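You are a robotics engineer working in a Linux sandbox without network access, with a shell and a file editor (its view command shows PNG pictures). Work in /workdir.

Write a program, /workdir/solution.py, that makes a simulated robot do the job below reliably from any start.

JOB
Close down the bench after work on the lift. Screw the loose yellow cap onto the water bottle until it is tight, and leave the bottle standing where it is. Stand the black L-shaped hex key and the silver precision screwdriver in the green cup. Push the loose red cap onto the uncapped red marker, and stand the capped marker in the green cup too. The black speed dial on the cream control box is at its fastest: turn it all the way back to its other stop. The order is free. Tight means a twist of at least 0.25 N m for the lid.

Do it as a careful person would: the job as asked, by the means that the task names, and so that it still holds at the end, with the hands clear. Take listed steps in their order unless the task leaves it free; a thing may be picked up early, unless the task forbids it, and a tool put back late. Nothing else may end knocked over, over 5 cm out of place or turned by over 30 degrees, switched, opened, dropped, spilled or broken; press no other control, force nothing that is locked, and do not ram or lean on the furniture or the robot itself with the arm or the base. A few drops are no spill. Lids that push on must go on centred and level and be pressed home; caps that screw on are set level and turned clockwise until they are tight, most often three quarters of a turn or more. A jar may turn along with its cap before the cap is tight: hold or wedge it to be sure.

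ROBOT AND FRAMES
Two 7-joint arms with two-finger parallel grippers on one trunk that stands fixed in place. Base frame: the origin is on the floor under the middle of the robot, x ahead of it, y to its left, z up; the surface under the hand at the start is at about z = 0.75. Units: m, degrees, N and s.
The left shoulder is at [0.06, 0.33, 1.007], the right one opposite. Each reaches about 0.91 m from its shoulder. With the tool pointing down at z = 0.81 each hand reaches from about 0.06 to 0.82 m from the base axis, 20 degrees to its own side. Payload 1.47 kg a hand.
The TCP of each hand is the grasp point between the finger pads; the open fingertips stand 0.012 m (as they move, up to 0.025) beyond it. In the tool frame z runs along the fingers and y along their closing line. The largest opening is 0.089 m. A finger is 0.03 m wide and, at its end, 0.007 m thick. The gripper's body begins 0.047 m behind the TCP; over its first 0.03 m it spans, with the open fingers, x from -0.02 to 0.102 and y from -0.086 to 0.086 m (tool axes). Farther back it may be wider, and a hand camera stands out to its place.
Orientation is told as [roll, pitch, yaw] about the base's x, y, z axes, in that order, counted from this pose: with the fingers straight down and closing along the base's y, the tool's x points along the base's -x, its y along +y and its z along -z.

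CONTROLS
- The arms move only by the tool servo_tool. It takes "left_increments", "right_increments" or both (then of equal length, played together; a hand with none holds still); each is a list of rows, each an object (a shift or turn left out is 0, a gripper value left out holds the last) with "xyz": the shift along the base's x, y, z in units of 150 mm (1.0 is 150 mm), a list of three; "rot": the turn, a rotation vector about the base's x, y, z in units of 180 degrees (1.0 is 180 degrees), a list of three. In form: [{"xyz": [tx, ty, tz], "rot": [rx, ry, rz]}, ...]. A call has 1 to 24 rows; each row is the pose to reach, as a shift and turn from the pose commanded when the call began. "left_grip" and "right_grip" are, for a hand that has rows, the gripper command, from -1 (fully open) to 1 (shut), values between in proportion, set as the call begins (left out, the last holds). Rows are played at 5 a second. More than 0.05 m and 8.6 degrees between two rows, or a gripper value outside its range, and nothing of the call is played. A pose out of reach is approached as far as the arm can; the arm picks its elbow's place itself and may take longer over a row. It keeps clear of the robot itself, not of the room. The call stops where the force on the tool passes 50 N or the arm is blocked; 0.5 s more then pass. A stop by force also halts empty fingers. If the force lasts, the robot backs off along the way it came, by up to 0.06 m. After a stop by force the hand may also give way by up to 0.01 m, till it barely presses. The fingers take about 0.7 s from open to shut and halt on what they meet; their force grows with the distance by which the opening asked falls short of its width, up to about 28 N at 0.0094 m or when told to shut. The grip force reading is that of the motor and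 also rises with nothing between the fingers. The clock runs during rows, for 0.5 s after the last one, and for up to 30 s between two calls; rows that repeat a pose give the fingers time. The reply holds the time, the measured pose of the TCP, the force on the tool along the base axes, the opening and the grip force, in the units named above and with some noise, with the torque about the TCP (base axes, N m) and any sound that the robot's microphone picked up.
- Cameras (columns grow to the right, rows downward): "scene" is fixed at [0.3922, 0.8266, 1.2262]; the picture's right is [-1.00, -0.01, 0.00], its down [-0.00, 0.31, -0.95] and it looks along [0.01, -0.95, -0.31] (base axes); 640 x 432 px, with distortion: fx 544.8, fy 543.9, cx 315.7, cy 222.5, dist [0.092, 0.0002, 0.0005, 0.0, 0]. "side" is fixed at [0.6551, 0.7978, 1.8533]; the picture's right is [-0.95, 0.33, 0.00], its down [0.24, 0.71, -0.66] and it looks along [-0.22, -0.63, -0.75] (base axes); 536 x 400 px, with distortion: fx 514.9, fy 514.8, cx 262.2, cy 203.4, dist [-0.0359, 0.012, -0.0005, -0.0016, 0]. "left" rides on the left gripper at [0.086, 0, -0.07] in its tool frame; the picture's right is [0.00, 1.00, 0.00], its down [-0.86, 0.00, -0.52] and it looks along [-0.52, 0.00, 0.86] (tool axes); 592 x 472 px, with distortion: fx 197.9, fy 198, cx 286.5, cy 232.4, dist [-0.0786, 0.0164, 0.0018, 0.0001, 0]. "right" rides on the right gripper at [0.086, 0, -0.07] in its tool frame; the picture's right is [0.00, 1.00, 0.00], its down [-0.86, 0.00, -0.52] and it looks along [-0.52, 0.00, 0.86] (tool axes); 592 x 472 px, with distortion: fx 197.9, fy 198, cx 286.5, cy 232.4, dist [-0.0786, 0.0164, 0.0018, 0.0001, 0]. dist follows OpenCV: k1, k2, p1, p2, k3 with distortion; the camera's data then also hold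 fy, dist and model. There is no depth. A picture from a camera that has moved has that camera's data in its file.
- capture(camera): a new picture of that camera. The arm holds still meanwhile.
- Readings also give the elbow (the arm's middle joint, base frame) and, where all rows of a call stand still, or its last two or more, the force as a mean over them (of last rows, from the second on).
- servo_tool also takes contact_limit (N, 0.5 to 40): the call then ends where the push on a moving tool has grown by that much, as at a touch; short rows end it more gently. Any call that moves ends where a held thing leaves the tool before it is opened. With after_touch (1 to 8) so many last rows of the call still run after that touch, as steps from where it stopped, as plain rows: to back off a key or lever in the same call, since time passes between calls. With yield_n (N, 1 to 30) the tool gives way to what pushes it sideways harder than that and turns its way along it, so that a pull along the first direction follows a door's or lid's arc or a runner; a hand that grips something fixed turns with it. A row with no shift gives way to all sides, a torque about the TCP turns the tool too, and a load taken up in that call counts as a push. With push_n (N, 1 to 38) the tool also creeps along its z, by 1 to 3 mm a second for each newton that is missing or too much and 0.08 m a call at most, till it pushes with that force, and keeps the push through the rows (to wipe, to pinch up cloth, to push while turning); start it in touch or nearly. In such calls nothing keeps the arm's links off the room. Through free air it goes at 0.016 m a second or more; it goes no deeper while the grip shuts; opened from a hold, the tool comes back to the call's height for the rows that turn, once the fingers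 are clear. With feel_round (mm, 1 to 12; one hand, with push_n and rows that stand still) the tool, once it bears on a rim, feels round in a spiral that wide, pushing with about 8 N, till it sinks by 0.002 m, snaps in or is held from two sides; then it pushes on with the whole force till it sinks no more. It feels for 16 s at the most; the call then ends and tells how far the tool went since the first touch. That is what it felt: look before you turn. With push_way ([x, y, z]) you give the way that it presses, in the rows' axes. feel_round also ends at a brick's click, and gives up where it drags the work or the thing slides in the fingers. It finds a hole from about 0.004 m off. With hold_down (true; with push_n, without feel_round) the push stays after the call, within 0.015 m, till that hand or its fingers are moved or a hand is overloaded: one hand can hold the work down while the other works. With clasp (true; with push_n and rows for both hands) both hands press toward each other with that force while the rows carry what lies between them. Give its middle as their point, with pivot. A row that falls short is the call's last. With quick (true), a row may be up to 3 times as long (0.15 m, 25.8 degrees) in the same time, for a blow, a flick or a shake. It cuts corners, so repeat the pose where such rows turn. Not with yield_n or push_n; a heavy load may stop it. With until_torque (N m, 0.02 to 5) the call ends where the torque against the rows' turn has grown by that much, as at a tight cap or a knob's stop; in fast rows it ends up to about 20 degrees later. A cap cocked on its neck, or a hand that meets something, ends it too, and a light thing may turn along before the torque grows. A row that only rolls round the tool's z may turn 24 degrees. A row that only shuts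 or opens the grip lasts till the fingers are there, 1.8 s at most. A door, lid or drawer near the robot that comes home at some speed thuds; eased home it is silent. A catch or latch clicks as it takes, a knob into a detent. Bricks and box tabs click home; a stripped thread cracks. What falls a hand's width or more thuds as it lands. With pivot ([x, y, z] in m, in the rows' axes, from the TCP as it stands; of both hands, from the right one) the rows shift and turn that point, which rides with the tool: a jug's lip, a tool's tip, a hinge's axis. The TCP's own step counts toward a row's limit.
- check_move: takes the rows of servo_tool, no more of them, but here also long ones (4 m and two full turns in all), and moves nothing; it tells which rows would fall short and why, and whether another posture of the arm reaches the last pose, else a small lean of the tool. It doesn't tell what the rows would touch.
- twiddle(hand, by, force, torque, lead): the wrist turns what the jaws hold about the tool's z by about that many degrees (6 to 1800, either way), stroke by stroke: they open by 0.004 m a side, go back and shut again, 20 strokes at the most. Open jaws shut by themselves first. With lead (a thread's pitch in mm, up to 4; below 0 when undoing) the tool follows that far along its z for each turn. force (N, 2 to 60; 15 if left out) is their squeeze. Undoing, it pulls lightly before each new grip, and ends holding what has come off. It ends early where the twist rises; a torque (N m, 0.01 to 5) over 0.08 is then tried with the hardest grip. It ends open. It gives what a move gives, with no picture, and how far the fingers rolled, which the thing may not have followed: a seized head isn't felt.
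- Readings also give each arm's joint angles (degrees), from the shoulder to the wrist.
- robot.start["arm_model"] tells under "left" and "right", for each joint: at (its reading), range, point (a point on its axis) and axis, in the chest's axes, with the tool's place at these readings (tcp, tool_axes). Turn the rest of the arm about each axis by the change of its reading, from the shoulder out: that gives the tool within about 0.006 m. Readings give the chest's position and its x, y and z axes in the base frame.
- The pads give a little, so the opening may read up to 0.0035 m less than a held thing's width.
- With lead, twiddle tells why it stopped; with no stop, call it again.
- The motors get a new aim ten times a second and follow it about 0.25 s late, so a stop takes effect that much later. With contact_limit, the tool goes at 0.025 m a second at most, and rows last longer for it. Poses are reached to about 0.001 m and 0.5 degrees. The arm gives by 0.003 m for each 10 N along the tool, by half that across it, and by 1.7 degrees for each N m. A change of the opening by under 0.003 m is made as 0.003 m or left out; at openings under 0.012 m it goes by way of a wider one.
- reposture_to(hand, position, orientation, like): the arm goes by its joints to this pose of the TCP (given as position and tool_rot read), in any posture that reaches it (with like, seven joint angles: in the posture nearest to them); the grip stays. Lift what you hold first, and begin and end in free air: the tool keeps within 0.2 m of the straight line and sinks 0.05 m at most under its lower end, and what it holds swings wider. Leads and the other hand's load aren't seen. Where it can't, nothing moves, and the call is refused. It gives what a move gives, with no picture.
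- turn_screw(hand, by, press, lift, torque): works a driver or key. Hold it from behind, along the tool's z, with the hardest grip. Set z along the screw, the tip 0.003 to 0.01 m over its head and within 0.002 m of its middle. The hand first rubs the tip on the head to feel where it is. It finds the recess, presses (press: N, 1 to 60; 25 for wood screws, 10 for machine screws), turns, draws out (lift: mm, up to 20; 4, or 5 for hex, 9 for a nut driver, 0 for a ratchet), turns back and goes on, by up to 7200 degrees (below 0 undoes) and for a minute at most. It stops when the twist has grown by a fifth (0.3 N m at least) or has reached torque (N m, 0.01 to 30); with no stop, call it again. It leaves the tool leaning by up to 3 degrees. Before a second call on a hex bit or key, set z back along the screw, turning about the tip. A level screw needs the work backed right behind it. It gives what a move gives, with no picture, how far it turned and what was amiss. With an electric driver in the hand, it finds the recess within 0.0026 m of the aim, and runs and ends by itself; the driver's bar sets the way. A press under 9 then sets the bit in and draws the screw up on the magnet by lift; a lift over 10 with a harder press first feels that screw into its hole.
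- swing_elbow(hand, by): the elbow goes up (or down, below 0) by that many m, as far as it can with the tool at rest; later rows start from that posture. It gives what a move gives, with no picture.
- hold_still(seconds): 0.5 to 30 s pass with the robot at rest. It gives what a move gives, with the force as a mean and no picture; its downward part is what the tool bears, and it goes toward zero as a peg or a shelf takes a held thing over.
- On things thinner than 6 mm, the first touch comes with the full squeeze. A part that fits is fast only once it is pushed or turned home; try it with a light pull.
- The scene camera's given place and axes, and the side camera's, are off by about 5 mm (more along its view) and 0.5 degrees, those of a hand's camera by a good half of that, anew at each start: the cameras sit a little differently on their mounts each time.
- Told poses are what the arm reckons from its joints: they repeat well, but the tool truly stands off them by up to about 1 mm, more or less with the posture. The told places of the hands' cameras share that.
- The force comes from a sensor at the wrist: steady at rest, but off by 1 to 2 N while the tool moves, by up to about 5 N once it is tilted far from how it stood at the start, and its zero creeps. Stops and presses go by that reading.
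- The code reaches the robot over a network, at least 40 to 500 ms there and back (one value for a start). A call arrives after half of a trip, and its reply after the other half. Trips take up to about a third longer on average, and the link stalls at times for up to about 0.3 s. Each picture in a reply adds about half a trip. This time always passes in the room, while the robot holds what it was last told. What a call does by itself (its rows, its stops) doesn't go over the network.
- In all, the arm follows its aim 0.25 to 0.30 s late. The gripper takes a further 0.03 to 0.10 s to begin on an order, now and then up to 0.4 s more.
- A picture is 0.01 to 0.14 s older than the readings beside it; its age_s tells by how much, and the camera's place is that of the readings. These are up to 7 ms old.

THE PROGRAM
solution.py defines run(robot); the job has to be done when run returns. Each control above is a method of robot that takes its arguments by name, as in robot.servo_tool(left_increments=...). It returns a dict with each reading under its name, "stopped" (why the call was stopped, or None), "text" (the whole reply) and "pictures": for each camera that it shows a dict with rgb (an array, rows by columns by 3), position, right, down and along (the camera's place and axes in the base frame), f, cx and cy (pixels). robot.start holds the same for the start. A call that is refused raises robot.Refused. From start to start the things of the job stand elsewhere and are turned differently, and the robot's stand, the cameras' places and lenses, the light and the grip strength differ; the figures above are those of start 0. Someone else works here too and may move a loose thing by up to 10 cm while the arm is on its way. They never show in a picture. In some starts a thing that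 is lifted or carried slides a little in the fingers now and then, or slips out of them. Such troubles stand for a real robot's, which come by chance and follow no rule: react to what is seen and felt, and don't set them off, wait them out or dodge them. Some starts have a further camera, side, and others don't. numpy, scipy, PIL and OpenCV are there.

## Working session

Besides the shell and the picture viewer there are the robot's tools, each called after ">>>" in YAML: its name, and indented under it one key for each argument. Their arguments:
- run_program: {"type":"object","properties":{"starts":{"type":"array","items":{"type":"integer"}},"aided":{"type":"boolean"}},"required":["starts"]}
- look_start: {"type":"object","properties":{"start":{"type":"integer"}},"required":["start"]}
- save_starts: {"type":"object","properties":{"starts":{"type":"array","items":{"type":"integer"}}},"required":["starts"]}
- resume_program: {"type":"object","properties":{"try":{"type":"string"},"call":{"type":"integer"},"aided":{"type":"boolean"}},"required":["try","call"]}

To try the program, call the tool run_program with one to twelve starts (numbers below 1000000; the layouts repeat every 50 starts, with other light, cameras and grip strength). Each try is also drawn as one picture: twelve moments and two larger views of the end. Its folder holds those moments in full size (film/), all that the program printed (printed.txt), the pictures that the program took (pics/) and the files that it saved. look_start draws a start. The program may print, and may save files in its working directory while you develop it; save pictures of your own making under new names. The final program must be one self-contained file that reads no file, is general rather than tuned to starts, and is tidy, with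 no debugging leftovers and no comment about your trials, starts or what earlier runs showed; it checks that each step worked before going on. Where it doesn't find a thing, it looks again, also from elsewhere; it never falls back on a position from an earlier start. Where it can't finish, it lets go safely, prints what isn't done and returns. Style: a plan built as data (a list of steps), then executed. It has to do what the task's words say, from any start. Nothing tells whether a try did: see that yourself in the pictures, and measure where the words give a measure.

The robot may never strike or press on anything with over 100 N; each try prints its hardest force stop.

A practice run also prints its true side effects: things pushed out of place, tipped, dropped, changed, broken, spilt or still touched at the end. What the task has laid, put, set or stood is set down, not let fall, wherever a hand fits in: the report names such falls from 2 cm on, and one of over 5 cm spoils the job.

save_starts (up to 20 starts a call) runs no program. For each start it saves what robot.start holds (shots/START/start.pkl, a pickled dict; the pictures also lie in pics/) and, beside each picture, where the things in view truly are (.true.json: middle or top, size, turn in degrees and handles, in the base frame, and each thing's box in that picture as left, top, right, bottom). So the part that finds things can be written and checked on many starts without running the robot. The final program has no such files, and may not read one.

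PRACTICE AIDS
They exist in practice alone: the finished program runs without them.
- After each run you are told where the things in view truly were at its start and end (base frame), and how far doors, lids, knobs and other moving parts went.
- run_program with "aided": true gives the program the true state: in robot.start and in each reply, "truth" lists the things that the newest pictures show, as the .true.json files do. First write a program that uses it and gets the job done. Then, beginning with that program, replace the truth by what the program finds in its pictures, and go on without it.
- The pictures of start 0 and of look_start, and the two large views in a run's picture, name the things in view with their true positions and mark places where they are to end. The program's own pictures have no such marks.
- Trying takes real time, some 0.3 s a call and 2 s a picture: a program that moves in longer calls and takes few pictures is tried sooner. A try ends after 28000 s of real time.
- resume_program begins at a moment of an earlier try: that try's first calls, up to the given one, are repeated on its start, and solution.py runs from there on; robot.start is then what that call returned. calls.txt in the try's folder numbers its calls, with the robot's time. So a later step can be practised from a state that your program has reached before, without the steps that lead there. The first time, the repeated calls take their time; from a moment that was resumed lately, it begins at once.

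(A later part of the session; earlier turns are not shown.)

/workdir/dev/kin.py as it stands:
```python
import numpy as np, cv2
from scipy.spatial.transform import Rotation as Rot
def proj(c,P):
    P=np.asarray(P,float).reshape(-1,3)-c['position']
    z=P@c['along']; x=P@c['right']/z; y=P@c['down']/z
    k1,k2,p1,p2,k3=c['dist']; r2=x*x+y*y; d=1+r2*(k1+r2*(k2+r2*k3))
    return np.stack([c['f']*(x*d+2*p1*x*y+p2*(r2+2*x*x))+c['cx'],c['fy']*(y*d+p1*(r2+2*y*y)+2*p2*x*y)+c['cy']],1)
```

View /workdir/dev/m.png

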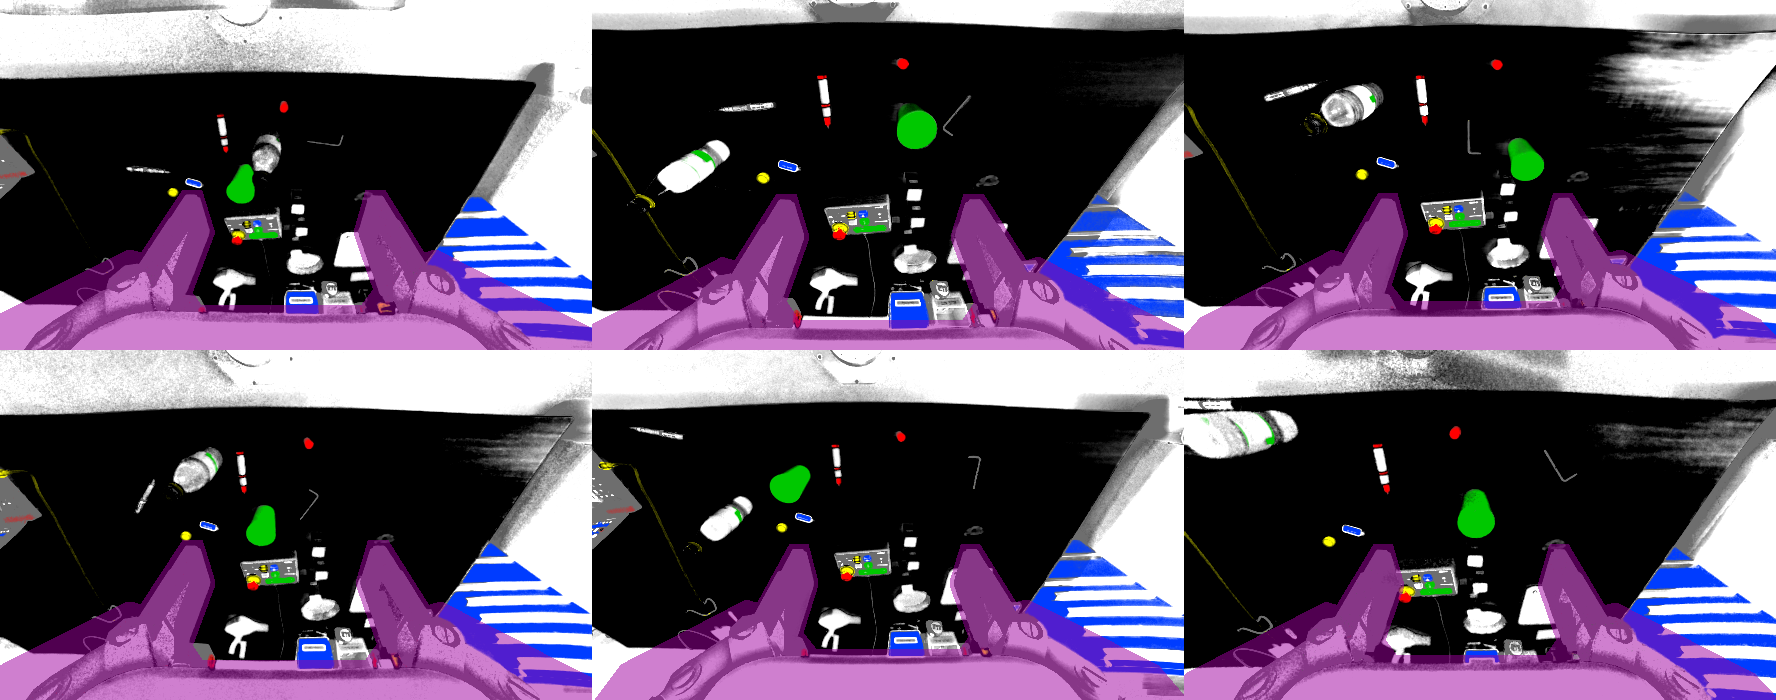

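```bash
cd /workdir; ls; ls src dev runs; wc -l src/*.py dev/*.py; cat src/a_geometry.py
```

```text
dev
pics
runs
shots
solution.py
src
start0
dev:
base0.py
cal.py
cal2.py
ev.py
kin.py
m.png
mont.py
rect.py
rig0.py
sheet.png
sheet.py
t1.py
t2.py
t3.py
t4.py
tab.py
v1.py

runs:
003_start0
004_start0
005_start0
006_start0
007_start0
008_start0
009_start0

src:
a_geometry.py
b_shapes.py
c_vision.py
  212 src/a_geometry.py
   88 src/b_shapes.py
  305 src/c_vision.py
   66 dev/base0.py
   38 dev/cal.py
   36 dev/cal2.py
   20 dev/ev.py
    7 dev/kin.py
   13 dev/mont.py
   29 dev/rect.py
   39 dev/rig0.py
   11 dev/sheet.py
   11 dev/t1.py
    4 dev/t2.py
   13 dev/t3.py
    5 dev/t4.py
   21 dev/tab.py
   24 dev/v1.py
  942 total
"""Closes down the bench: caps the bottle and the marker, fills the cup, turns the dial back."""
import itertools
from dataclasses import dataclass

import cv2
import numpy as np
from scipy import ndimage
from scipy.optimize import least_squares
from scipy.spatial import cKDTree
from scipy.spatial.transform import Rotation

HANDS = ("left", "right")
OTHER = {"left": "right", "right": "left"}
SIDE = {"left": 1.0, "right": -1.0}
X, Y, Z = np.eye(3)
TABLE = 0.75
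FULL_OPEN = 0.089


class Trouble(Exception):
    """A step did not work; the plan may try it again."""


# ---------------------------------------------------------------- poses (4 x 4, often stacked)

def unit(v):
    v = np.asarray(v, float)
    return v / np.maximum(np.linalg.norm(v, axis=-1, keepdims=True), 1e-12)


def heading(degrees):
    a = np.radians(degrees)
    return np.stack([np.cos(a), np.sin(a), np.zeros_like(a)], -1)


def bearing(v):
    return np.degrees(np.arctan2(v[..., 1], v[..., 0]))


def pose(position=(0.0, 0.0, 0.0), rotation=np.eye(3)):
    position, rotation = np.asarray(position, float), np.asarray(rotation, float)
    T = np.zeros(np.broadcast_shapes(position.shape[:-1], rotation.shape[:-2]) + (4, 4))
    T[..., :3, :3], T[..., :3, 3], T[..., 3, 3] = rotation, position, 1.0
    return T


def turn(axis, degrees):
    vector = np.radians(np.asarray(degrees, float))[..., None] * np.asarray(axis, float)
    return pose(rotation=Rotation.from_rotvec(vector).as_matrix())


def frame(origin, z, x):
    """The pose at origin with its z axis along z and its x axis as near to x as can be."""
    z, x = np.broadcast_arrays(unit(z), np.asarray(x, float))
    y = unit(np.cross(z, x))
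    return pose(origin, np.stack([np.cross(y, z), y, z], -1))


def shifted(T, by):
    return pose(by) @ T


def turned(T, point, axis, degrees):
    return pose(point) @ turn(axis, degrees) @ pose(-np.asarray(point)) @ T


def apply(T, points):
    return np.asarray(points, float) @ np.swapaxes(T[..., :3, :3], -1, -2) + T[..., None, :3, 3]


def at(T, point):
    return T[..., :3, :3] @ np.asarray(point, float) + T[..., :3, 3]


def difference(A, B):
    """The shift and the rotation vector that lead from pose A to pose B."""
    spin = B[..., :3, :3] @ np.swapaxes(A[..., :3, :3], -1, -2)
    return B[..., :3, 3] - A[..., :3, 3], Rotation.from_matrix(spin).as_rotvec()


def between(A, B, step=0.04, angle=7.5):
    """Evenly spaced poses from A (left out) to B."""
    shift, spin = difference(A, B)
    n = int(max(1, np.ceil(np.linalg.norm(shift) / step), np.ceil(np.degrees(np.linalg.norm(spin)) / angle)))
    part = np.arange(1, n + 1)[:, None] / n
    return pose(A[:3, 3] + part * shift, Rotation.from_rotvec(part * spin).as_matrix() @ A[:3, :3])


FINGERS_DOWN = np.diag([-1.0, 1.0, -1.0])


def reading_to_pose(position, angles):
    return pose(position, Rotation.from_euler("xyz", angles, degrees=True).as_matrix() @ FINGERS_DOWN)


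def pose_to_reading(T):
    angles = Rotation.from_matrix(T[:3, :3] @ FINGERS_DOWN).as_euler("xyz", degrees=True)
    return T[:3, 3].tolist(), angles.tolist()


def tool(position, camera_side, lean=0.0):
    """A tool pose with its camera toward that bearing and its fingers leaning that far toward it."""
    return pose(position) @ turn(Z, camera_side) @ turn(Y, -np.asarray(lean, float)) @ frame([0, 0, 0], -Z, X)


# ---------------------------------------------------------------- the robot's shape and reach

def fingertip(opening):
    """How far the fingertips stand beyond the TCP; the linkage swings them out as it shuts."""
    return np.sqrt(0.055 ** 2 - (opening / 2 - 0.009) ** 2) - 0.0299


def finger_corners(opening):
    return np.array([(x, s * (opening / 2 + y), fingertip(opening))
                     for x in (-0.015, 0.015) for s in (-1, 1) for y in (0.0, 0.007)])


def gripper_spheres(opening):
    """Spheres (x, y, z, radius) in the tool frame that fill the hand."""
    tip, half = fingertip(opening), opening / 2
    spheres = [(0.088, 0, -0.078, 0.022), (0.06, 0, -0.105, 0.013), (-0.048, 0, -0.105, 0.024),
               (0, 0, -0.069, 0.025), (0, 0, -0.165, 0.047), (0, 0, -0.205, 0.045), (0, 0, -0.247, 0.05)]
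    for s in (-1, 1):
        for x in (-0.011, 0.0, 0.011):
            spheres += [(x, s * (half + 0.0035), tip - 0.004, 0.0045), (x, s * (half + 0.005), tip - 0.016, 0.006),
                        (x, s * (half + 0.006), tip - 0.03, 0.007)]
        spheres += [(0, s * (half + 0.006), tip - 0.046, 0.013), (0, s * (half + 0.029), tip - 0.063, 0.012),
                    (0, s * (half / 2 + 0.036), tip / 2 - 0.076, 0.012), (0, s * 0.03, -0.069, 0.025),
                    (0, s * 0.02, -0.095, 0.034), (0, s * 0.011, -0.127, 0.04)]
    return np.array(spheres)


def moved_spheres(T, spheres):
    centres = apply(T, spheres[:, :3])
    return np.concatenate([centres, np.broadcast_to(spheres[:, 3:], centres.shape[:-1] + (1,))], -1)


class Arm:
    """Kinematics of one arm; joint vectors are in radians and come in stacks."""

    def __init__(self, start, hand):
        model = start["arm_model"][hand]
        chest = np.array(start["chest position"])
        self.zero = np.radians(model["at"])
        self.low, self.high = np.radians(model["range"]).T
        self.points = np.array(model["point"]) + chest
        self.axes = unit(model["axis"])
        self.cross = np.array([np.cross(np.eye(3), axis) for axis in self.axes])
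        self.tcp = frame(np.array(model["tcp"]) + chest, model["tool_axes"][2], model["tool_axes"][0])
        self.shoulder = self.points[0]

    def forward(self, q):
        """The tool poses, and a point on and the direction of each joint's axis."""
        R, t = np.broadcast_to(np.eye(3), (len(q), 3, 3)), np.zeros((len(q), 3))
        points, axes = [], []
        for j, K in enumerate(self.cross):
            points.append(R @ self.points[j] + t)
            axes.append(R @ self.axes[j])
            angle = (q[:, j] - self.zero[j])[:, None, None]
            R = R @ (np.eye(3) + np.sin(angle) * K + (1 - np.cos(angle)) * (K @ K))
            t = points[-1] - R @ self.points[j]
        return pose(t, R) @ self.tcp, np.stack(points, 1), np.stack(axes, 1)

    def approach(self, q, goals, rounds):
        """Least-norm steps toward the goals, as the servo takes them; also gives what is left."""
        for k in range(rounds + 1):
            T, points, axes = self.forward(q)
            shift, spin = difference(T, goals)
            error = np.hstack([shift, 0.3 * spin])
            if k < rounds:
                J = np.concatenate([np.cross(axes, T[:, None, :3, 3] - points), 0.3 * axes], 2)
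                gram = np.swapaxes(J, 1, 2) @ J + 2e-4 * np.eye(6)
                step = (J @ np.linalg.solve(gram, error[..., None]))[..., 0]
                q = q + step * np.minimum(1.0, 0.35 / np.maximum(np.abs(step).max(1, keepdims=True), 1e-9))
        return q, np.linalg.norm(error, axis=1)

    def solve(self, goals):
        """Elbow-up postures for the goals, and how comfortable they are (below zero: not usable)."""
        wrist = goals[:, :3, 3] - 0.25 * goals[:, :3, 2] - self.shoulder
        q = np.tile(np.radians([0.0, 0, 0, 110, 0, 70, 0]), (len(goals), 1))
        q[:, 0] = np.arctan2(wrist[:, 1], wrist[:, 0]) * self.axes[0, 2]
        for _ in range(3):
            T, _, axes = self.forward(q)
            x, want = T[:, :3, 0], goals[:, :3, 0]
            q[:, 6] += np.arctan2(np.sum(np.cross(x, want) * axes[:, 6], 1), np.sum(x * want, 1))
            q, error = self.approach(q, goals, 6)
        q[:, 6] = (q[:, 6] + np.pi) % (2 * np.pi) - np.pi
        return q, np.where(error < 0.001, self.comfort(q), -1.0)

    def comfort(self, q):
        """The least angle left to a joint's end, a stretched elbow or a straight wrist."""
        room = np.minimum(q - self.low, self.high - q).min(-1) - np.radians(5)
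        return np.minimum(room, np.minimum(q[..., 3] - np.radians(32), q[..., 5] - np.radians(8)))

    def follow(self, q, path):
        """The postures that the servo passes along a path from q, or None if it would not get through."""
        postures, q = [], q[None]
        for goal in path:
            q, error = self.approach(q, goal[None], 3)
            if error[0] > 0.002 or np.minimum(q - self.low, self.high - q).min() < np.radians(3):
                return None
            postures.append(q[0])
        return np.array(postures)

    def link_spheres(self, q):
        """Spheres round the forearm and the upper arm."""
        _, points, _ = self.forward(q)
        shoulder, elbow, wrist = points[:, 1], points[:, 3], points[:, 5]
        centres = [wrist + (elbow - wrist) * part for part in np.linspace(0, 1, 7)]
        centres += [elbow + (shoulder - elbow) * part for part in (0.25, 0.5, 0.75)]
        radii = np.array([0.055, 0.06, 0.065, 0.07, 0.07, 0.07, 0.07, 0.07, 0.07, 0.07])
        return np.concatenate([np.stack(centres, 1), np.broadcast_to(radii[:, None], (len(q), len(radii), 1))], -1)
```

```bash
cd /workdir; cat src/b_shapes.py; cat src/c_vision.py
```

```text
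# ---------------------------------------------------------------- what the things look like

@dataclass
class Part:
    """A convex piece of a thing: its colour cue, the points of its outline and points all over it."""
    cue: str
    outline: np.ndarray
    body: np.ndarray


def drum(cue, low, high, radius, top_radius=None, place=np.eye(4)):
    top_radius = radius if top_radius is None else top_radius
    sides = 24 if radius < 0.02 else 40
    rings = np.linspace((low, radius), (high, top_radius), 2 + int((high - low) / 0.006))
    circle = heading(np.arange(sides) * 360.0 / sides)
    wall = circle * rings[:, None, 1:] + Z * rings[:, None, :1]
    core = np.concatenate([wall[:, ::2] * (k, k, 1) for k in (0.3, 0.65, 1.0)], 1)
    return Part(cue, apply(place, wall[[0, -1]].reshape(-1, 3)), apply(place, core.reshape(-1, 3)))


def block(cue, xs, ys, zs):
    lattice = [np.linspace(a, b, 2 + int((b - a) / 0.007)) for a, b in (xs, ys, zs)]
    return Part(cue, np.array(list(itertools.product(xs, ys, zs))), np.array(list(itertools.product(*lattice))))


@dataclass
class Shape:
    """A thing in its own frame, z along its axis. Parts without a cue are solid but are not compared."""
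    parts: list
    rests: list             # its poses on the bench at the origin, each with the height to search at
    spins: int = 1          # how many headings to try for each
    least_match: float = 0.5

    def __post_init__(self):
        self.outline = np.concatenate([part.outline for part in self.parts])
        self.body = np.concatenate([part.body for part in self.parts])
        self.middle = (self.outline.min(0) + self.outline.max(0)) / 2
        self.cues = sorted({part.cue for part in self.parts} - {"", "clear"})


def upright(height):
    return pose((0, 0, TABLE)), TABLE + height


def lying(radius, side=Y):
    return frame((0, 0, TABLE + radius), X, side), TABLE + radius


CUP_HEIGHT, CUP_FLOOR, CUP_FOOT, CUP_RIM = 0.1, 0.003, 0.027, 0.0365
BOTTLE_RADIUS, BOTTLE_HEIGHT = 0.032, 0.213
LID_RADIUS, LID_HEIGHT = 0.016, 0.013
PEN_RADIUS, BARREL_END, NECK_END, MARKER_LENGTH, CAP_LENGTH = 0.009, 0.089, 0.108, 0.118, 0.046
KEY_LENGTH, KEY_ARM, KEY_RADIUS = 0.0925, 0.0335, 0.0028
DRIVER_LENGTH = 0.166
PANEL, DIAL_TOP, DIAL_SWING = 0.046, 0.0645, 35.0

BARREL = [drum("red", 0.0, 0.009, PEN_RADIUS), drum("pale", 0.009, 0.059, PEN_RADIUS),
          drum("red", 0.059, 0.064, PEN_RADIUS), drum("pale", 0.064, BARREL_END, PEN_RADIUS)]
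NIB = [drum("red", BARREL_END, NECK_END, 0.006), drum("red", NECK_END, MARKER_LENGTH, 0.0018)]

SHAPES = {
    "cup": Shape([drum("green", 0.0, CUP_HEIGHT, CUP_FOOT, CUP_RIM)], [upright(0.09)], least_match=0.6),
    "bottle": Shape([drum("", 0.0, 0.135, BOTTLE_RADIUS), drum("", 0.135, 0.187, BOTTLE_RADIUS, 0.013),
                     drum("label", 0.058, 0.122, BOTTLE_RADIUS), drum("yellow", 0.1965, 0.2015, 0.016),
                     drum("clear", 0.2015, BOTTLE_HEIGHT + 0.004, 0.0135)], [upright(0.199)], least_match=0.4),
    "box": Shape([block("", (-0.018, 0.103), (-0.028, 0.148), (0.0, PANEL)),
                  drum("", PANEL, DIAL_TOP, 0.013),
                  block("", (-0.001, 0.027), (0.113, 0.128), (PANEL, 0.056)),
                  block("yellow", (-0.007, 0.0145), (0.032, 0.0535), (PANEL, 0.0515)),
                  block("blue", (-0.007, 0.0145), (0.0653, 0.0868), (PANEL, 0.0515)),
                  block("green", (0.0215, 0.043), (0.0653, 0.0868), (PANEL, 0.0515)),
                  drum("yellow", PANEL, PANEL + 0.001, 0.023, place=pose((0.0595, 0, 0))),
                  drum("red", PANEL, 0.07, 0.008, place=pose((0.0595, 0, 0))),
                  drum("red", 0.069, 0.079, 0.0185, 0.017, place=pose((0.0595, 0, 0)))],
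                 [upright(0.05)], 36, least_match=0.4),
    "lid": Shape([drum("yellow", 0.0, LID_HEIGHT, LID_RADIUS)], [upright(0.009)], least_match=0.55),
    "cap": Shape([drum("red", 0.0, CAP_LENGTH, PEN_RADIUS)], [upright(0.035), lying(PEN_RADIUS)], 24),
    "marker": Shape(BARREL + NIB, [lying(PEN_RADIUS)], 48, least_match=0.45),
    "capped marker": Shape(BARREL + [drum("red", BARREL_END, BARREL_END + CAP_LENGTH, PEN_RADIUS)],
                           [lying(PEN_RADIUS)], 48, least_match=0.45),
    "key": Shape([drum("steel", 0.003, KEY_LENGTH, KEY_RADIUS),
                  drum("steel", 0.003, KEY_ARM, KEY_RADIUS, place=turn(Y, 90.0))],
                 [lying(KEY_RADIUS), lying(KEY_RADIUS, -Y)], 72, least_match=0.45),
    "screwdriver": Shape([drum("steel", 0.0, 0.107, 0.0085), drum("steel", 0.107, 0.138, 0.0085, 0.003),
                          drum("steel", 0.138, DRIVER_LENGTH, 0.0012)], [lying(0.0088)], 48),
}


# ---------------------------------------------------------------- pictures

BENCH = (0.2, 0.92, -0.62, 0.62)        # the part of the bench that is searched: x from, to, y from, to


def ramp(value, zero, one):
    return np.clip((value - zero) / (one - zero), 0.0, 1.0).astype(np.float32)


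def through_lens(picture, points):
    """Pixels of points that are given in the camera's own axes."""
    depth = np.maximum(points[..., 2], 0.005)
    x, y = np.clip(points[..., 0] / depth, -3, 3), np.clip(points[..., 1] / depth, -3, 3)
    k1, k2, p1, p2, k3 = picture.get("dist", np.zeros(5))
    r2 = x * x + y * y
    radial = 1 + r2 * (k1 + r2 * (k2 + r2 * k3))
    u = x * radial + 2 * p1 * x * y + p2 * (r2 + 2 * x * x)
    v = y * radial + p1 * (r2 + 2 * y * y) + 2 * p2 * x * y
    return np.stack([picture["f"] * u + picture["cx"], picture.get("fy", picture["f"]) * v + picture["cy"]], -1)


def told_camera(picture):
    return frame(picture["position"], picture["along"], picture["right"])


def sample(image, pixels):
    return ndimage.map_coordinates(image, [pixels[..., 1], pixels[..., 0]], order=1)


def paint(canvas, pixels, value):
    hull = cv2.convexHull(np.round(np.clip(pixels, -4000, 4000) * 16).astype(np.int32))
    cv2.fillConvexPoly(canvas, hull, value, shift=4)


# Edges of a finger's outline: from, to (x, y outward of the pad, z from the tip) and which way is outside.
FINGER_EDGES = np.array([[(0.009, 0.0007, 0), (-0.009, 0.0007, 0), (0, -1, 1)],
                         [(-0.0157, 0.0007, -0.006), (-0.0157, 0.0007, -0.028), (-1, -1, 0)],
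                         [(0.016, 0.007, -0.004), (0.016, 0.007, -0.010), (0, 1, 0)],
                         [(0.016, 0.008, -0.021), (0.016, 0.008, -0.032), (0, 1, 0)],
                         [(0.014, 0.0037, 0), (0.014, 0.0057, 0), (0, 0, 1)]])


def find_mount(pictures, mount, opening):
    """Corrects a hand camera's place in the tool frame by where its pictures show the open fingers."""
    start, end, outward = np.swapaxes(FINGER_EDGES, 0, 1)
    edge = np.linspace(start, end, 8) + (0, opening / 2, fingertip(opening))
    points, along, outward = (np.concatenate([a, a * (1, -1, 1)]).reshape(-1, 3)
                              for a in np.broadcast_arrays(edge, unit(end - start), outward))

    def pixels(shift, nudge=0.0):
        return through_lens(pictures[0], (points + nudge - mount[:3, 3] - shift[..., None, :]) @ mount[:3, :3])

    zero = np.zeros(3)
    normal = unit(pixels(zero, 1e-4 * along) - pixels(zero))[:, ::-1] * (1, -1)
    normal *= np.sign(np.sum(normal * (pixels(zero, 1e-4 * outward) - pixels(zero)), 1))[:, None]
    grey = np.max([picture["rgb"].mean(2) for picture in pictures], 0)
    shifts = np.array(list(itertools.product(np.arange(-0.01, 0.0101, 0.001), repeat=3)))
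    tried = pixels(shifts)
    contrast = sample(np.sqrt(grey), tried + 1.5 * normal) - sample(np.sqrt(grey), tried - 1.5 * normal)
    shift = shifts[contrast.sum(1).argmax()]
    across = np.arange(-3, 3.01, 0.25)
    for _ in range(2):
        profile = sample(grey, pixels(shift)[:, None] + across[:, None] * normal[:, None])
        dark, light = profile[:, :3].mean(1, keepdims=True), profile[:, -3:].mean(1, keepdims=True)
        covered = np.clip((light - profile) / np.maximum(light - dark, 1), 0, 1).sum(1, keepdims=True)
        found = pixels(shift) + (across[0] + 0.25 * (covered - 0.5)) * normal
        sharp = (light - dark)[:, 0] > 30
        shift = least_squares(lambda s: np.r_[np.sum((pixels(s) - found) * normal, 1) * sharp / 0.3, s / 0.004],
                              shift, loss="soft_l1", x_scale=1e-3).x
    return shifted(mount, shift)


def gripper_outlines(opening):
    """Convex pieces, in the tool frame, that cover what the hand hides from its own camera."""
    tip, half = fingertip(opening), opening / 2
    sections = [[(0.0, tip), (0.0085, tip), (0.0085, tip - 0.04), (0.0, tip - 0.04)],
                [(0.008, tip - 0.011), (0.0125, tip - 0.011), (0.0125, tip - 0.04), (0.008, tip - 0.04)],
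                [(-0.003, tip - 0.04), (0.015, tip - 0.036), (0.043, tip - 0.06), (0.06 - half, -0.09),
                 (0.01 - half, -0.055)]]
    pieces = [np.array([(x, s * (half + y), z) for x in (-width, width) for y, z in section])
              for s in (-1, 1) for section, width in zip(sections, (0.016, 0.01, 0.0155))]
    return pieces + [np.array([(x, s * 0.053, z) for s in (-1, 1) for x, z in
                               ((-0.02, -0.046), (0.023, -0.046), (0.034, -0.08), (0.04, -0.11), (-0.02, -0.11))])]


class View:
    """One picture with its camera's pose, its colour cues and the pixels that are not hidden."""

    def __init__(self, picture, camera, wood=None):
        self.picture, self.camera, self.inverse = picture, camera, np.linalg.inv(camera)
        self.rgb = picture["rgb"].astype(np.float32)
        self.seen = np.ones(self.rgb.shape[:2], np.uint8)
        self.wood, self.maps = wood, None

    def project(self, points):
        return through_lens(self.picture, points @ self.inverse[:3, :3].T + self.inverse[:3, 3])

    def depth(self, points):
        return (points - self.camera[:3, 3]) @ self.camera[:3, 2]

    def hide(self, pieces, margin=2):
        mask = np.zeros_like(self.seen)
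        for piece in pieces:
            if self.depth(piece).max() > 0.01:
                paint(mask, self.project(piece), 1)
        self.seen = self.seen & (1 - cv2.dilate(mask, np.ones((2 * margin + 1,) * 2, np.uint8)))

    def hiding(self, pieces):
        """A copy of this view in which these pieces are hidden as well."""
        view = View(self.picture, self.camera, self.wood)
        view.seen, view.maps = self.seen, self.cues()
        view.hide(pieces)
        return view

    def at_points(self, image, points):
        """What an image of this view holds where the points are seen, and how far they are seen at all."""
        pixels = self.project(points).astype(np.float32)
        seen = cv2.remap(self.seen.astype(np.float32), pixels, None, cv2.INTER_LINEAR) * (self.depth(points) > 0.02)
        return cv2.remap(image, pixels, None, cv2.INTER_LINEAR), seen

    def wood_colour(self):
        """The hue of the bench top in this picture, or the one given if little of the bench is seen."""
        colours, seen = self.at_points(self.rgb, level_grid((0.33, 0.8, -0.45, 0.5), TABLE, 0.008))
        r, g, b = colours[seen > 0.9].T + 1
        woody = (r > g) & (g > b) & (r < 1.35 * g) & (b > 0.5 * g) & (r > 1.15 * b) & (g > 50) & (r < 252)
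        if woody.sum() > 150:
            return np.array([np.median(r[woody] / g[woody]), 1.0, np.median(b[woody] / g[woody])])
        return np.array([1.1, 1.0, 0.78]) if self.wood is None else self.wood

    def cues(self):
        """For each colour cue, how surely each pixel has it."""
        if self.maps is None:
            self.wood = self.wood_colour()
            r, g, b = np.moveaxis(self.rgb / (self.wood / (1.1, 1.0, 0.78)).astype(np.float32), 2, 0)
            cool = (b + 6) / (r + 6) / 0.71
            maps = {"red": ramp((r - g - abs(g - b)) / (r + 15), 0.08, 0.45),
                    "yellow": ramp((b + 8) / (np.minimum(r, g) + 8), 0.6, 0.34) * ramp(r / (g + 1), 0.85, 1.0),
                    "green": ramp((g - np.maximum(r, b)) / (g + 12), 0.04, 0.24),
                    "blue": ramp((b - r) / (b + 25), 0.15, 0.35) * ramp(b / (g + 1), 1.0, 1.15)}
            coloured = np.max(list(maps.values()), 0)
            grey = ramp(cool, 1.12, 1.3) * (1 - coloured)
            woody = (1 - np.maximum(grey, coloured)) * self.seen * (g > 45) + 1e-4
            light = (g + 1) / (cv2.blur(woody * (g + 1), (41, 41)) / cv2.blur(woody, (41, 41)))
            dark = np.maximum(ramp(light, 0.7, 0.4), ramp(g, 45, 25)) * (1 - coloured)
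            maps["pale"] = grey * ramp(light, 0.45, 0.7)
            maps["label"] = np.maximum(grey, maps["green"])
            maps["steel"] = np.maximum(grey, dark)
            maps["clutter"] = np.maximum(maps["steel"], coloured)
            self.maps = maps
        return self.maps


def level_grid(region, height, step):
    x, y = np.meshgrid(np.arange(region[0], region[1], step), np.arange(region[2], region[3], step))
    return np.stack([x, y, np.full_like(x, height)], -1)


def pieces_of(name, T):
    return [apply(T, part.outline) for part in SHAPES[name].parts]


# ---------------------------------------------------------------- finding things

class Patch:
    """The bit of a view round a thing, in which drawings of the thing are compared with the cues."""
    FINE = 4

    def __init__(self, view, shape, T, blur):
        self.view, self.shape, self.blur = view, shape, blur
        points = apply(T, np.concatenate([part.outline for part in shape.parts if part.cue]))
        pixels = view.project(points)
        self.step = int(np.sqrt(np.prod(np.minimum(np.ptp(pixels, axis=0), 400)) / 9000)) + 1
        margin = (3 * blur + 4) * self.step
        self.low = np.maximum(pixels.min(0) - margin, 0).astype(int)
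        self.size = ((np.minimum(pixels.max(0) + margin, view.seen.shape[::-1]) - self.low) // self.step).astype(int)
        self.usable = self.size.min() > 6 and view.depth(points).min() > 0.015
        if self.usable:
            self.seen = self.cut(view.seen.astype(np.float32))
            self.seen = self.seen * (1 - self.draw(T, ["clear"])[0])
            drawn = self.draw(T, shape.cues)
            reach = np.ones((2 * int(2 * blur + 2) + 1,) * 2, np.uint8)
            self.near = np.array([cv2.dilate((layer > 0).astype(np.uint8), reach) > 0 for layer in drawn])
            self.cues = self.smooth([self.cut(view.cues()[cue]) for cue in shape.cues])
            whole = sum(cv2.contourArea(cv2.convexHull(view.project(apply(T, part.outline)).astype(np.float32)))
                        for part in shape.parts if part.cue in shape.cues)
            self.share = min(1.0, (drawn * self.seen).sum() * self.step ** 2 / max(whole, 1.0))
            self.usable = self.share > 0.15

    def cut(self, image):
        (u, v), (w, h) = self.low, self.size * self.step
        return cv2.resize(image[v:v + h, u:u + w], tuple(self.size), interpolation=cv2.INTER_AREA)

    def smooth(self, layers):
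        return np.array([cv2.GaussianBlur(layer * self.seen, (0, 0), self.blur) for layer in layers]) * self.near

    def draw(self, T, cues):
        canvas = np.zeros(self.size[::-1] * self.FINE, np.uint8)
        parts = [part for part in self.shape.parts if part.cue in cues]
        eye = at(np.linalg.inv(T), self.view.camera[:3, 3])
        for part in sorted(parts, key=lambda part: -np.linalg.norm(part.outline.mean(0) - eye)):
            pixels = self.view.project(apply(T, part.outline))
            paint(canvas, (pixels - self.low + 0.5) * self.FINE / self.step - 0.5, cues.index(part.cue) + 1)
        return np.array([cv2.resize((canvas == k + 1).astype(np.float32), tuple(self.size),
                                    interpolation=cv2.INTER_AREA) for k in range(len(cues))])

    def misfit(self, T):
        return (self.smooth(self.draw(T, self.shape.cues)) - self.cues)[self.near]

    def match(self, T):
        """Overlap of drawing and picture over their union, averaged over the cues: 1 is perfect."""
        drawn = self.smooth(self.draw(T, self.shape.cues))
        both, either = np.minimum(drawn, self.cues).sum((1, 2)), np.maximum(drawn, self.cues).sum((1, 2))
        weight = np.sqrt(drawn.sum((1, 2)))
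        return float(np.sum(weight * both / (either + 1e-6)) / (weight.sum() + 1e-6))


def patches_of(shape, T, views, blur):
    return [patch for patch in (Patch(view, shape, T, blur) for view in views) if patch.usable]


def match_of(shape, T, views):
    """How well the views show the thing at this pose, and how many views' worth of it they show."""
    patches = patches_of(shape, T, views, 0.9)
    share = sum(patch.share for patch in patches)
    return sum(patch.share * patch.match(T) for patch in patches) / max(share, 0.4), share


def refine(shape, T, views, shifts, axes=(), about=None, blurs=(3.0, 1.6, 0.8)):
    """Fits a pose to the views; it may move along the shifts and turn round the axes (through about)."""
    about = shape.middle if about is None else about
    lever = max(np.linalg.norm(shape.outline - about, axis=1).max(), 0.02)
    twists = np.array([np.r_[v, 0, 0, 0] for v in shifts] + [np.r_[0, 0, 0, v] / lever for v in axes])

    def moved(amounts):
        twist, centre = amounts @ twists, at(T, about)
        return pose(centre + twist[:3], Rotation.from_rotvec(twist[3:]).as_matrix()) @ pose(-centre) @ T

    for blur in blurs:
        patches = patches_of(shape, T, views, blur)
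        if not patches:
            break
        pixel = min(p.step * p.view.depth(at(T, shape.middle)) / p.view.picture["f"] for p in patches)

        def misfit(amounts):
            return np.concatenate([patch.misfit(moved(amounts * pixel)) for patch in patches])

        J = np.stack([misfit(0.5 * d) - misfit(-0.5 * d) for d in np.eye(len(twists))], 1)
        amounts, gram = np.zeros(len(twists)), J.T @ J + 0.02 * np.eye(len(twists))
        for _ in range(6):
            step = -np.linalg.solve(gram, J.T @ misfit(amounts))
            amounts += step * min(1.0, 2 * blur / max(np.abs(step).max(), 1e-9))
            if np.abs(step).max() < 0.05 * blur:
                break
        T = moved(amounts * pixel)
    return T


def guesses(shape, rest, height, views, region, count):
    """Likely poses in the region, from a plan of the cues that is searched with plans of the thing."""
    step = 0.0025
    grid = level_grid(region, height, step)
    parts = [part for part in shape.parts if part.cue in shape.cues
             and abs(apply(rest, part.outline)[:, 2] - height).min() < 0.025]
    plans = {}
    for cue in {part.cue for part in parts}:
        values, seen = np.swapaxes([view.at_points(view.cues()[cue], grid) for view in views], 0, 1)
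        plans[cue] = cv2.GaussianBlur((values * seen).sum(0) / np.maximum(seen.sum(0), 0.7), (0, 0), 0.8)
    centred = shifted(rest, -at(rest, shape.middle) * (1, 1, 0))
    half = int(np.linalg.norm(apply(centred, shape.outline)[:, :2], axis=1).max() / step) + 5
    symmetric = np.ptp(apply(rest, shape.outline)[:, :2], axis=0).std() < 0.002
    poses = turn(Z, np.linspace(0, 360, 1 if symmetric else shape.spins, endpoint=False)) @ centred
    scores = np.zeros((len(poses),) + grid.shape[:2], np.float32)
    for score, T in zip(scores, poses):
        for cue, plan in plans.items():
            inside = np.zeros((2 * half + 1,) * 2, np.uint8)
            for part in parts:
                if part.cue == cue:
                    paint(inside, apply(T, part.outline)[:, :2] / step + half, 1)
            around = cv2.dilate(inside, np.ones((7, 7), np.uint8)) - cv2.dilate(inside, np.ones((3, 3), np.uint8))
            kernel = (inside / inside.sum() - around / around.sum()).astype(np.float32)
            score += cv2.filter2D(plan, -1, kernel, borderType=cv2.BORDER_CONSTANT) / len(plans)
    best, found = scores.max(0), []
    while len(found) < count and best.max() > 0.08:
        row, column = np.unravel_index(best.argmax(), best.shape)
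        found.append(shifted(poses[scores[:, row, column].argmax()], grid[row, column] * (1, 1, 0)))
        cv2.circle(best, (int(column), int(row)), 12, 0.0, -1)
    return found


def settle_on_bench(shape, T, views):
    flat = np.ptp(apply(T, shape.outline)[:, :2], axis=0).max() > 2.2 * np.linalg.norm(shape.outline[0, :2])
    return refine(shape, T, views, (X, Y), (Z,) if shape.spins > 1 and flat else ())


def search(name, views, region=BENCH, count=3):
    """The pose at which the thing rests in the region and how well it matches; None if it is not there."""
    shape, fits = SHAPES[name], []
    for rest, height in shape.rests:
        for T in guesses(shape, rest, height, views, region, count):
            T = settle_on_bench(shape, T, views)
            fits.append((T, match_of(shape, T, views)[0]))
    T, match = max(fits, key=lambda fit: fit[1], default=(None, 0.0))
    return (T if match >= shape.least_match else None), match
```

```bash
cd /workdir; cat dev/ev.py dev/rig0.py dev/mont.py dev/rect.py dev/tab.py
```

```text
import sys,pickle,json,glob,time
exec(''.join(open(f).read() for f in sorted(glob.glob('src/[abc]_*.py'))))
def load(f): return pickle.load(open(f,'rb'))
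def hand_view(s,h,mount):
    T=reading_to_pose(s[h+'_position'],s[h+'_tool_rot']); v=View(s['pictures'][h],T@mount)
    v.hide([apply(T,p) for p in gripper_outlines(s[h+'_opening'])]); return v
def mount_of(s,h):
    T=reading_to_pose(s[h+'_position'],s[h+'_tool_rot']); c=s['pictures'][h]
    return find_mount([c],np.linalg.inv(T)@told_camera(c),s[h+'_opening'])
def truth_of(i):
    th={}
    for f in glob.glob(f'shots/{i}/pics/*.true.json'):
        for t in json.load(open(f))['things']: th[t['name']]=t
    th['lid']={'centre':list(np.array(th['marker cap']['centre'])+[0.28,-0.361,0]),'yaw':0}
    return th
NAMES={'cup':'plastic cup','bottle':'water bottle','box':'speed dial','lid':'lid','marker':'permanent marker','cap':'marker cap','screwdriver':'precision screwdriver','key':'hex key'}
def cue_image(v):
    m=v.cues(); im=np.zeros(v.rgb.shape,np.float32)
    for k,c in(('steel',(110,110,110)),('pale',(145,145,145)),('red',(0,0,255)),('yellow',(0,255,255)),('green',(0,200,0)),('blue',(255,60,0))): im+=m[k][...,None]*np.array(c)
    im[v.seen==0]=im[v.seen==0]*0.5+(80,0,80); return im.clip(0,255).astype(np.uint8)
import pickle
class Rig:
    def __init__(self, robot):
        self.robot, self.state = robot, dict(robot.start); self.n=0
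        self.arms = {h: Arm(robot.start, h) for h in HANDS}
    def call(self, name, **kw):
        reply = getattr(self.robot, name)(**kw); self.state.update(reply); self.reply=reply; self.n+=1
        return reply
    def pose(self, h): return reading_to_pose(self.state[h+'_position'], self.state[h+'_tool_rot'])
    def joints(self, h): return np.radians(self.state[h+'_joint angles'])
    def play(self, h, path, width=None, **options):
        if width is not None: options[h+'_grip']=float(np.clip(1-2*width/FULL_OPEN,-1,1))
        base=self.pose(h)
        for k in range(0,len(path),24):
            shift,spin=difference(base,path[k:k+24])
            rows=[{'xyz':(a/0.15).tolist(),'rot':(b/np.pi).tolist()} for a,b in zip(shift,spin)]
            r=self.call('servo_tool',**{h+'_increments':rows},**options)
            if r['stopped']: return r['stopped']
            base=path[k:k+24][-1]
    def line(self,h,goal,width=None,step=0.04,angle=7.5,**o): return self.play(h,between(self.pose(h),goal,step,angle),width,**o)
    def by(self,h,d,**o): return self.line(h,shifted(self.pose(h),d),**o)
    def grip(self,h,w): self.play(h,self.pose(h)[None],w)
    def repo(self,h,T):
        q,c=self.arms[h].solve(T[None]); p,o=pose_to_reading(T)
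        try: self.call('reposture_to',hand=h,position=p,orientation=o,like=np.degrees(q[0]).tolist())
        except self.robot.Refused as e: print('refused',e)
        print('  want',np.degrees(q[0]).round(),c.round(2)); self.say(h,'repo')
    def say(self,h,tag=''):
        l=self.state; extra={k:v for k,v in self.reply.items() if not k.startswith(('left','right','chest')) and k not in('t','text','stopped','truth','pictures')}
        print('#%d'%self.n,tag,h[0],'t',l['t'],l[h+'_position'],l[h+'_tool_rot'],'F',l[h+'_ft_force'],'M',l[h+'_moment'],'op',l[h+'_opening'],l[h+'_grip_force'],'q',np.round(l[h+'_joint angles']).astype(int).tolist(),(l['stopped'] or '')[:150],extra or '')
    def cap(self,c,tag,names=()):
        r=self.call('capture',camera=c); pickle.dump(dict(self.state),open(tag+'.pkl','wb'))
        for t in r.get('truth',[]):
            if t['name'] in names: print('   ',t['name'],t['centre'],t.get('yaw'),t.get('tilt'),t.get('foot_top_z'),t.get('now',''))
def low_grasp(c,side,lean,w,gap):
    T=tool([0,0,0],side,lean)
    a=at(T,[-0.015*np.clip(lean/15,-1,1),0,fingertip(w)])
    T=shifted(T,np.array([c[0]-a[0],c[1]-a[1],0]))
    return shifted(T,Z*(TABLE+gap-apply(T,finger_corners(w))[:,2].min()))
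import sys,cv2,numpy as np
# usage: mont.py out ncols scale file[:x0,y0,x1,y1] ...
out,n,sc=sys.argv[1],int(sys.argv[2]),float(sys.argv[3]); ims=[]
for a in sys.argv[4:]:
    f,_,c=a.partition(':'); im=cv2.imread(f)
    if c:
        x0,y0,x1,y1=map(int,c.split(',')); im=im[y0:y1,x0:x1]
    im=cv2.resize(im,None,fx=sc,fy=sc,interpolation=cv2.INTER_CUBIC if sc>1 else cv2.INTER_AREA)
    cv2.putText(im,f.split('/')[-1][:-4],(3,14),0,0.5,(0,0,255),1); ims.append(im)
H=max(i.shape[0] for i in ims); W=max(i.shape[1] for i in ims)
ims=[cv2.copyMakeBorder(i,0,H-i.shape[0],0,W-i.shape[1],0) for i in ims]
while len(ims)%n: ims.append(ims[0]*0)
cv2.imwrite(out,np.vstack([np.hstack(ims[k:k+n]) for k in range(0,len(ims),n)]))
exec(open('src/a_geometry.py').read())
import pickle,sys
sys.path.insert(0,'dev')
from kin import proj
def rect(c,T,s0,s1,w,res=0.00015,grid=0.005):
    """view of the plane through the axis of T that faces the camera"""
    u=T[:3,2]; o=T[:3,3]; n=unit(np.cross(u,c['position']-o))
    s,a=np.meshgrid(np.arange(s0,s1,res),np.arange(-w,w,res))
    uv=proj(c,o+s[...,None]*u+a[...,None]*n).reshape(s.shape+(2,)).astype(np.float32)
    im=cv2.remap(c['rgb'][...,::-1].copy(),uv[...,0],uv[...,1],cv2.INTER_CUBIC)
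    for g in np.arange(np.ceil(s0/grid)*grid,s1,grid):
        for h in np.arange(-np.floor(w/grid)*grid,w,grid):
            cv2.circle(im,(int((g-s0)/res),int((h+w)/res)),2 if abs(round(g/0.01)-g/0.01)<1e-3 and abs(h)<1e-6 else 1,(255,200,0),-1)
        if abs(round(g/0.01)-g/0.01)<1e-3: cv2.putText(im,'%d'%round(g*1000),(int((g-s0)/res)-8,12),0,0.4,(255,0,0))
    return im
def load(f): return pickle.load(open(f,'rb'))
def stack(ims,f='dev/m.png'):
    W=max(i.shape[1] for i in ims); cv2.imwrite(f,np.vstack([cv2.copyMakeBorder(i,0,2,0,W-i.shape[1],0) for i in ims]))
def top(c,x0,x1,y0,y1,z,res=0.0003,grid=0.01,gam=0.6):
    x,y=np.meshgrid(np.arange(x1,x0,-res),np.arange(y1,y0,-res),indexing='ij')
    uv=proj(c,np.stack([x,y,x*0+z],-1)).reshape(x.shape+(2,)).astype(np.float32)
    im=cv2.remap(c['rgb'][...,::-1].copy(),uv[...,0],uv[...,1],cv2.INTER_CUBIC)
    im=(255*(im/255.)**gam).astype(np.uint8)
    for g in np.arange(np.ceil(x0/grid)*grid,x1,grid):
        cv2.putText(im,'%d'%round(g*1000),(0,int((x1-g)/res)+4),0,0.35,(255,0,0))
        for h in np.arange(np.ceil(y0/grid)*grid,y1,grid):
            cv2.circle(im,(int((y1-h)/res),int((x1-g)/res)),1,(255,200,0),-1)
    for h in np.arange(np.ceil(y0/grid)*grid,y1,grid*2): cv2.putText(im,'%d'%round(h*1000),(int((y1-h)/res)-8,10),0,0.35,(255,0,0))
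    return im
import pickle,json,glob
import numpy as np
T={}
for i in range(30):
    s=pickle.load(open(f'shots/{i}/start.pkl','rb'))
    th={}
    for f in glob.glob(f'shots/{i}/pics/*.true.json'):
        for t in json.load(open(f))['things']: th[t['name']]=t
    T[i]=th
    def g(n):
        t=th.get(n)
        if not t: return '   -none-        '
        return '%.2f,%5.2f,%4d'%(t['centre'][0],t['centre'][1],t.get('yaw',t.get('now')))
    print('%2d'%i,'|'.join(g(n) for n in ['water bottle','lid','plastic cup','hex key','precision screwdriver','permanent marker','marker cap','speed dial']))
names=set(n for i in T for n in T[i])
for n in names:
    print(n,len([i for i in T if n in T[i]]),set((tuple(T[i][n].get('size',[])),T[i][n].get('tilt'),tuple(T[i][n].get('foot_top_z',[]))) for i in T if n in T[i]))
print(set((T[i]['speed dial']['centre'][2],tuple(T[i]['speed dial']['axis']),tuple(T[i]['speed dial']['shut_open'])) for i in T if 'speed dial' in T[i]))
for i in range(0,30,3):
    s=pickle.load(open(f'shots/{i}/start.pkl','rb'))
    print(i,s['left_position'],s['right_position'],s['chest position'],s['pictures']['scene']['position'],s['pictures']['left']['f'],s['pictures']['left']['rgb'].shape,list(s['pictures']))
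```

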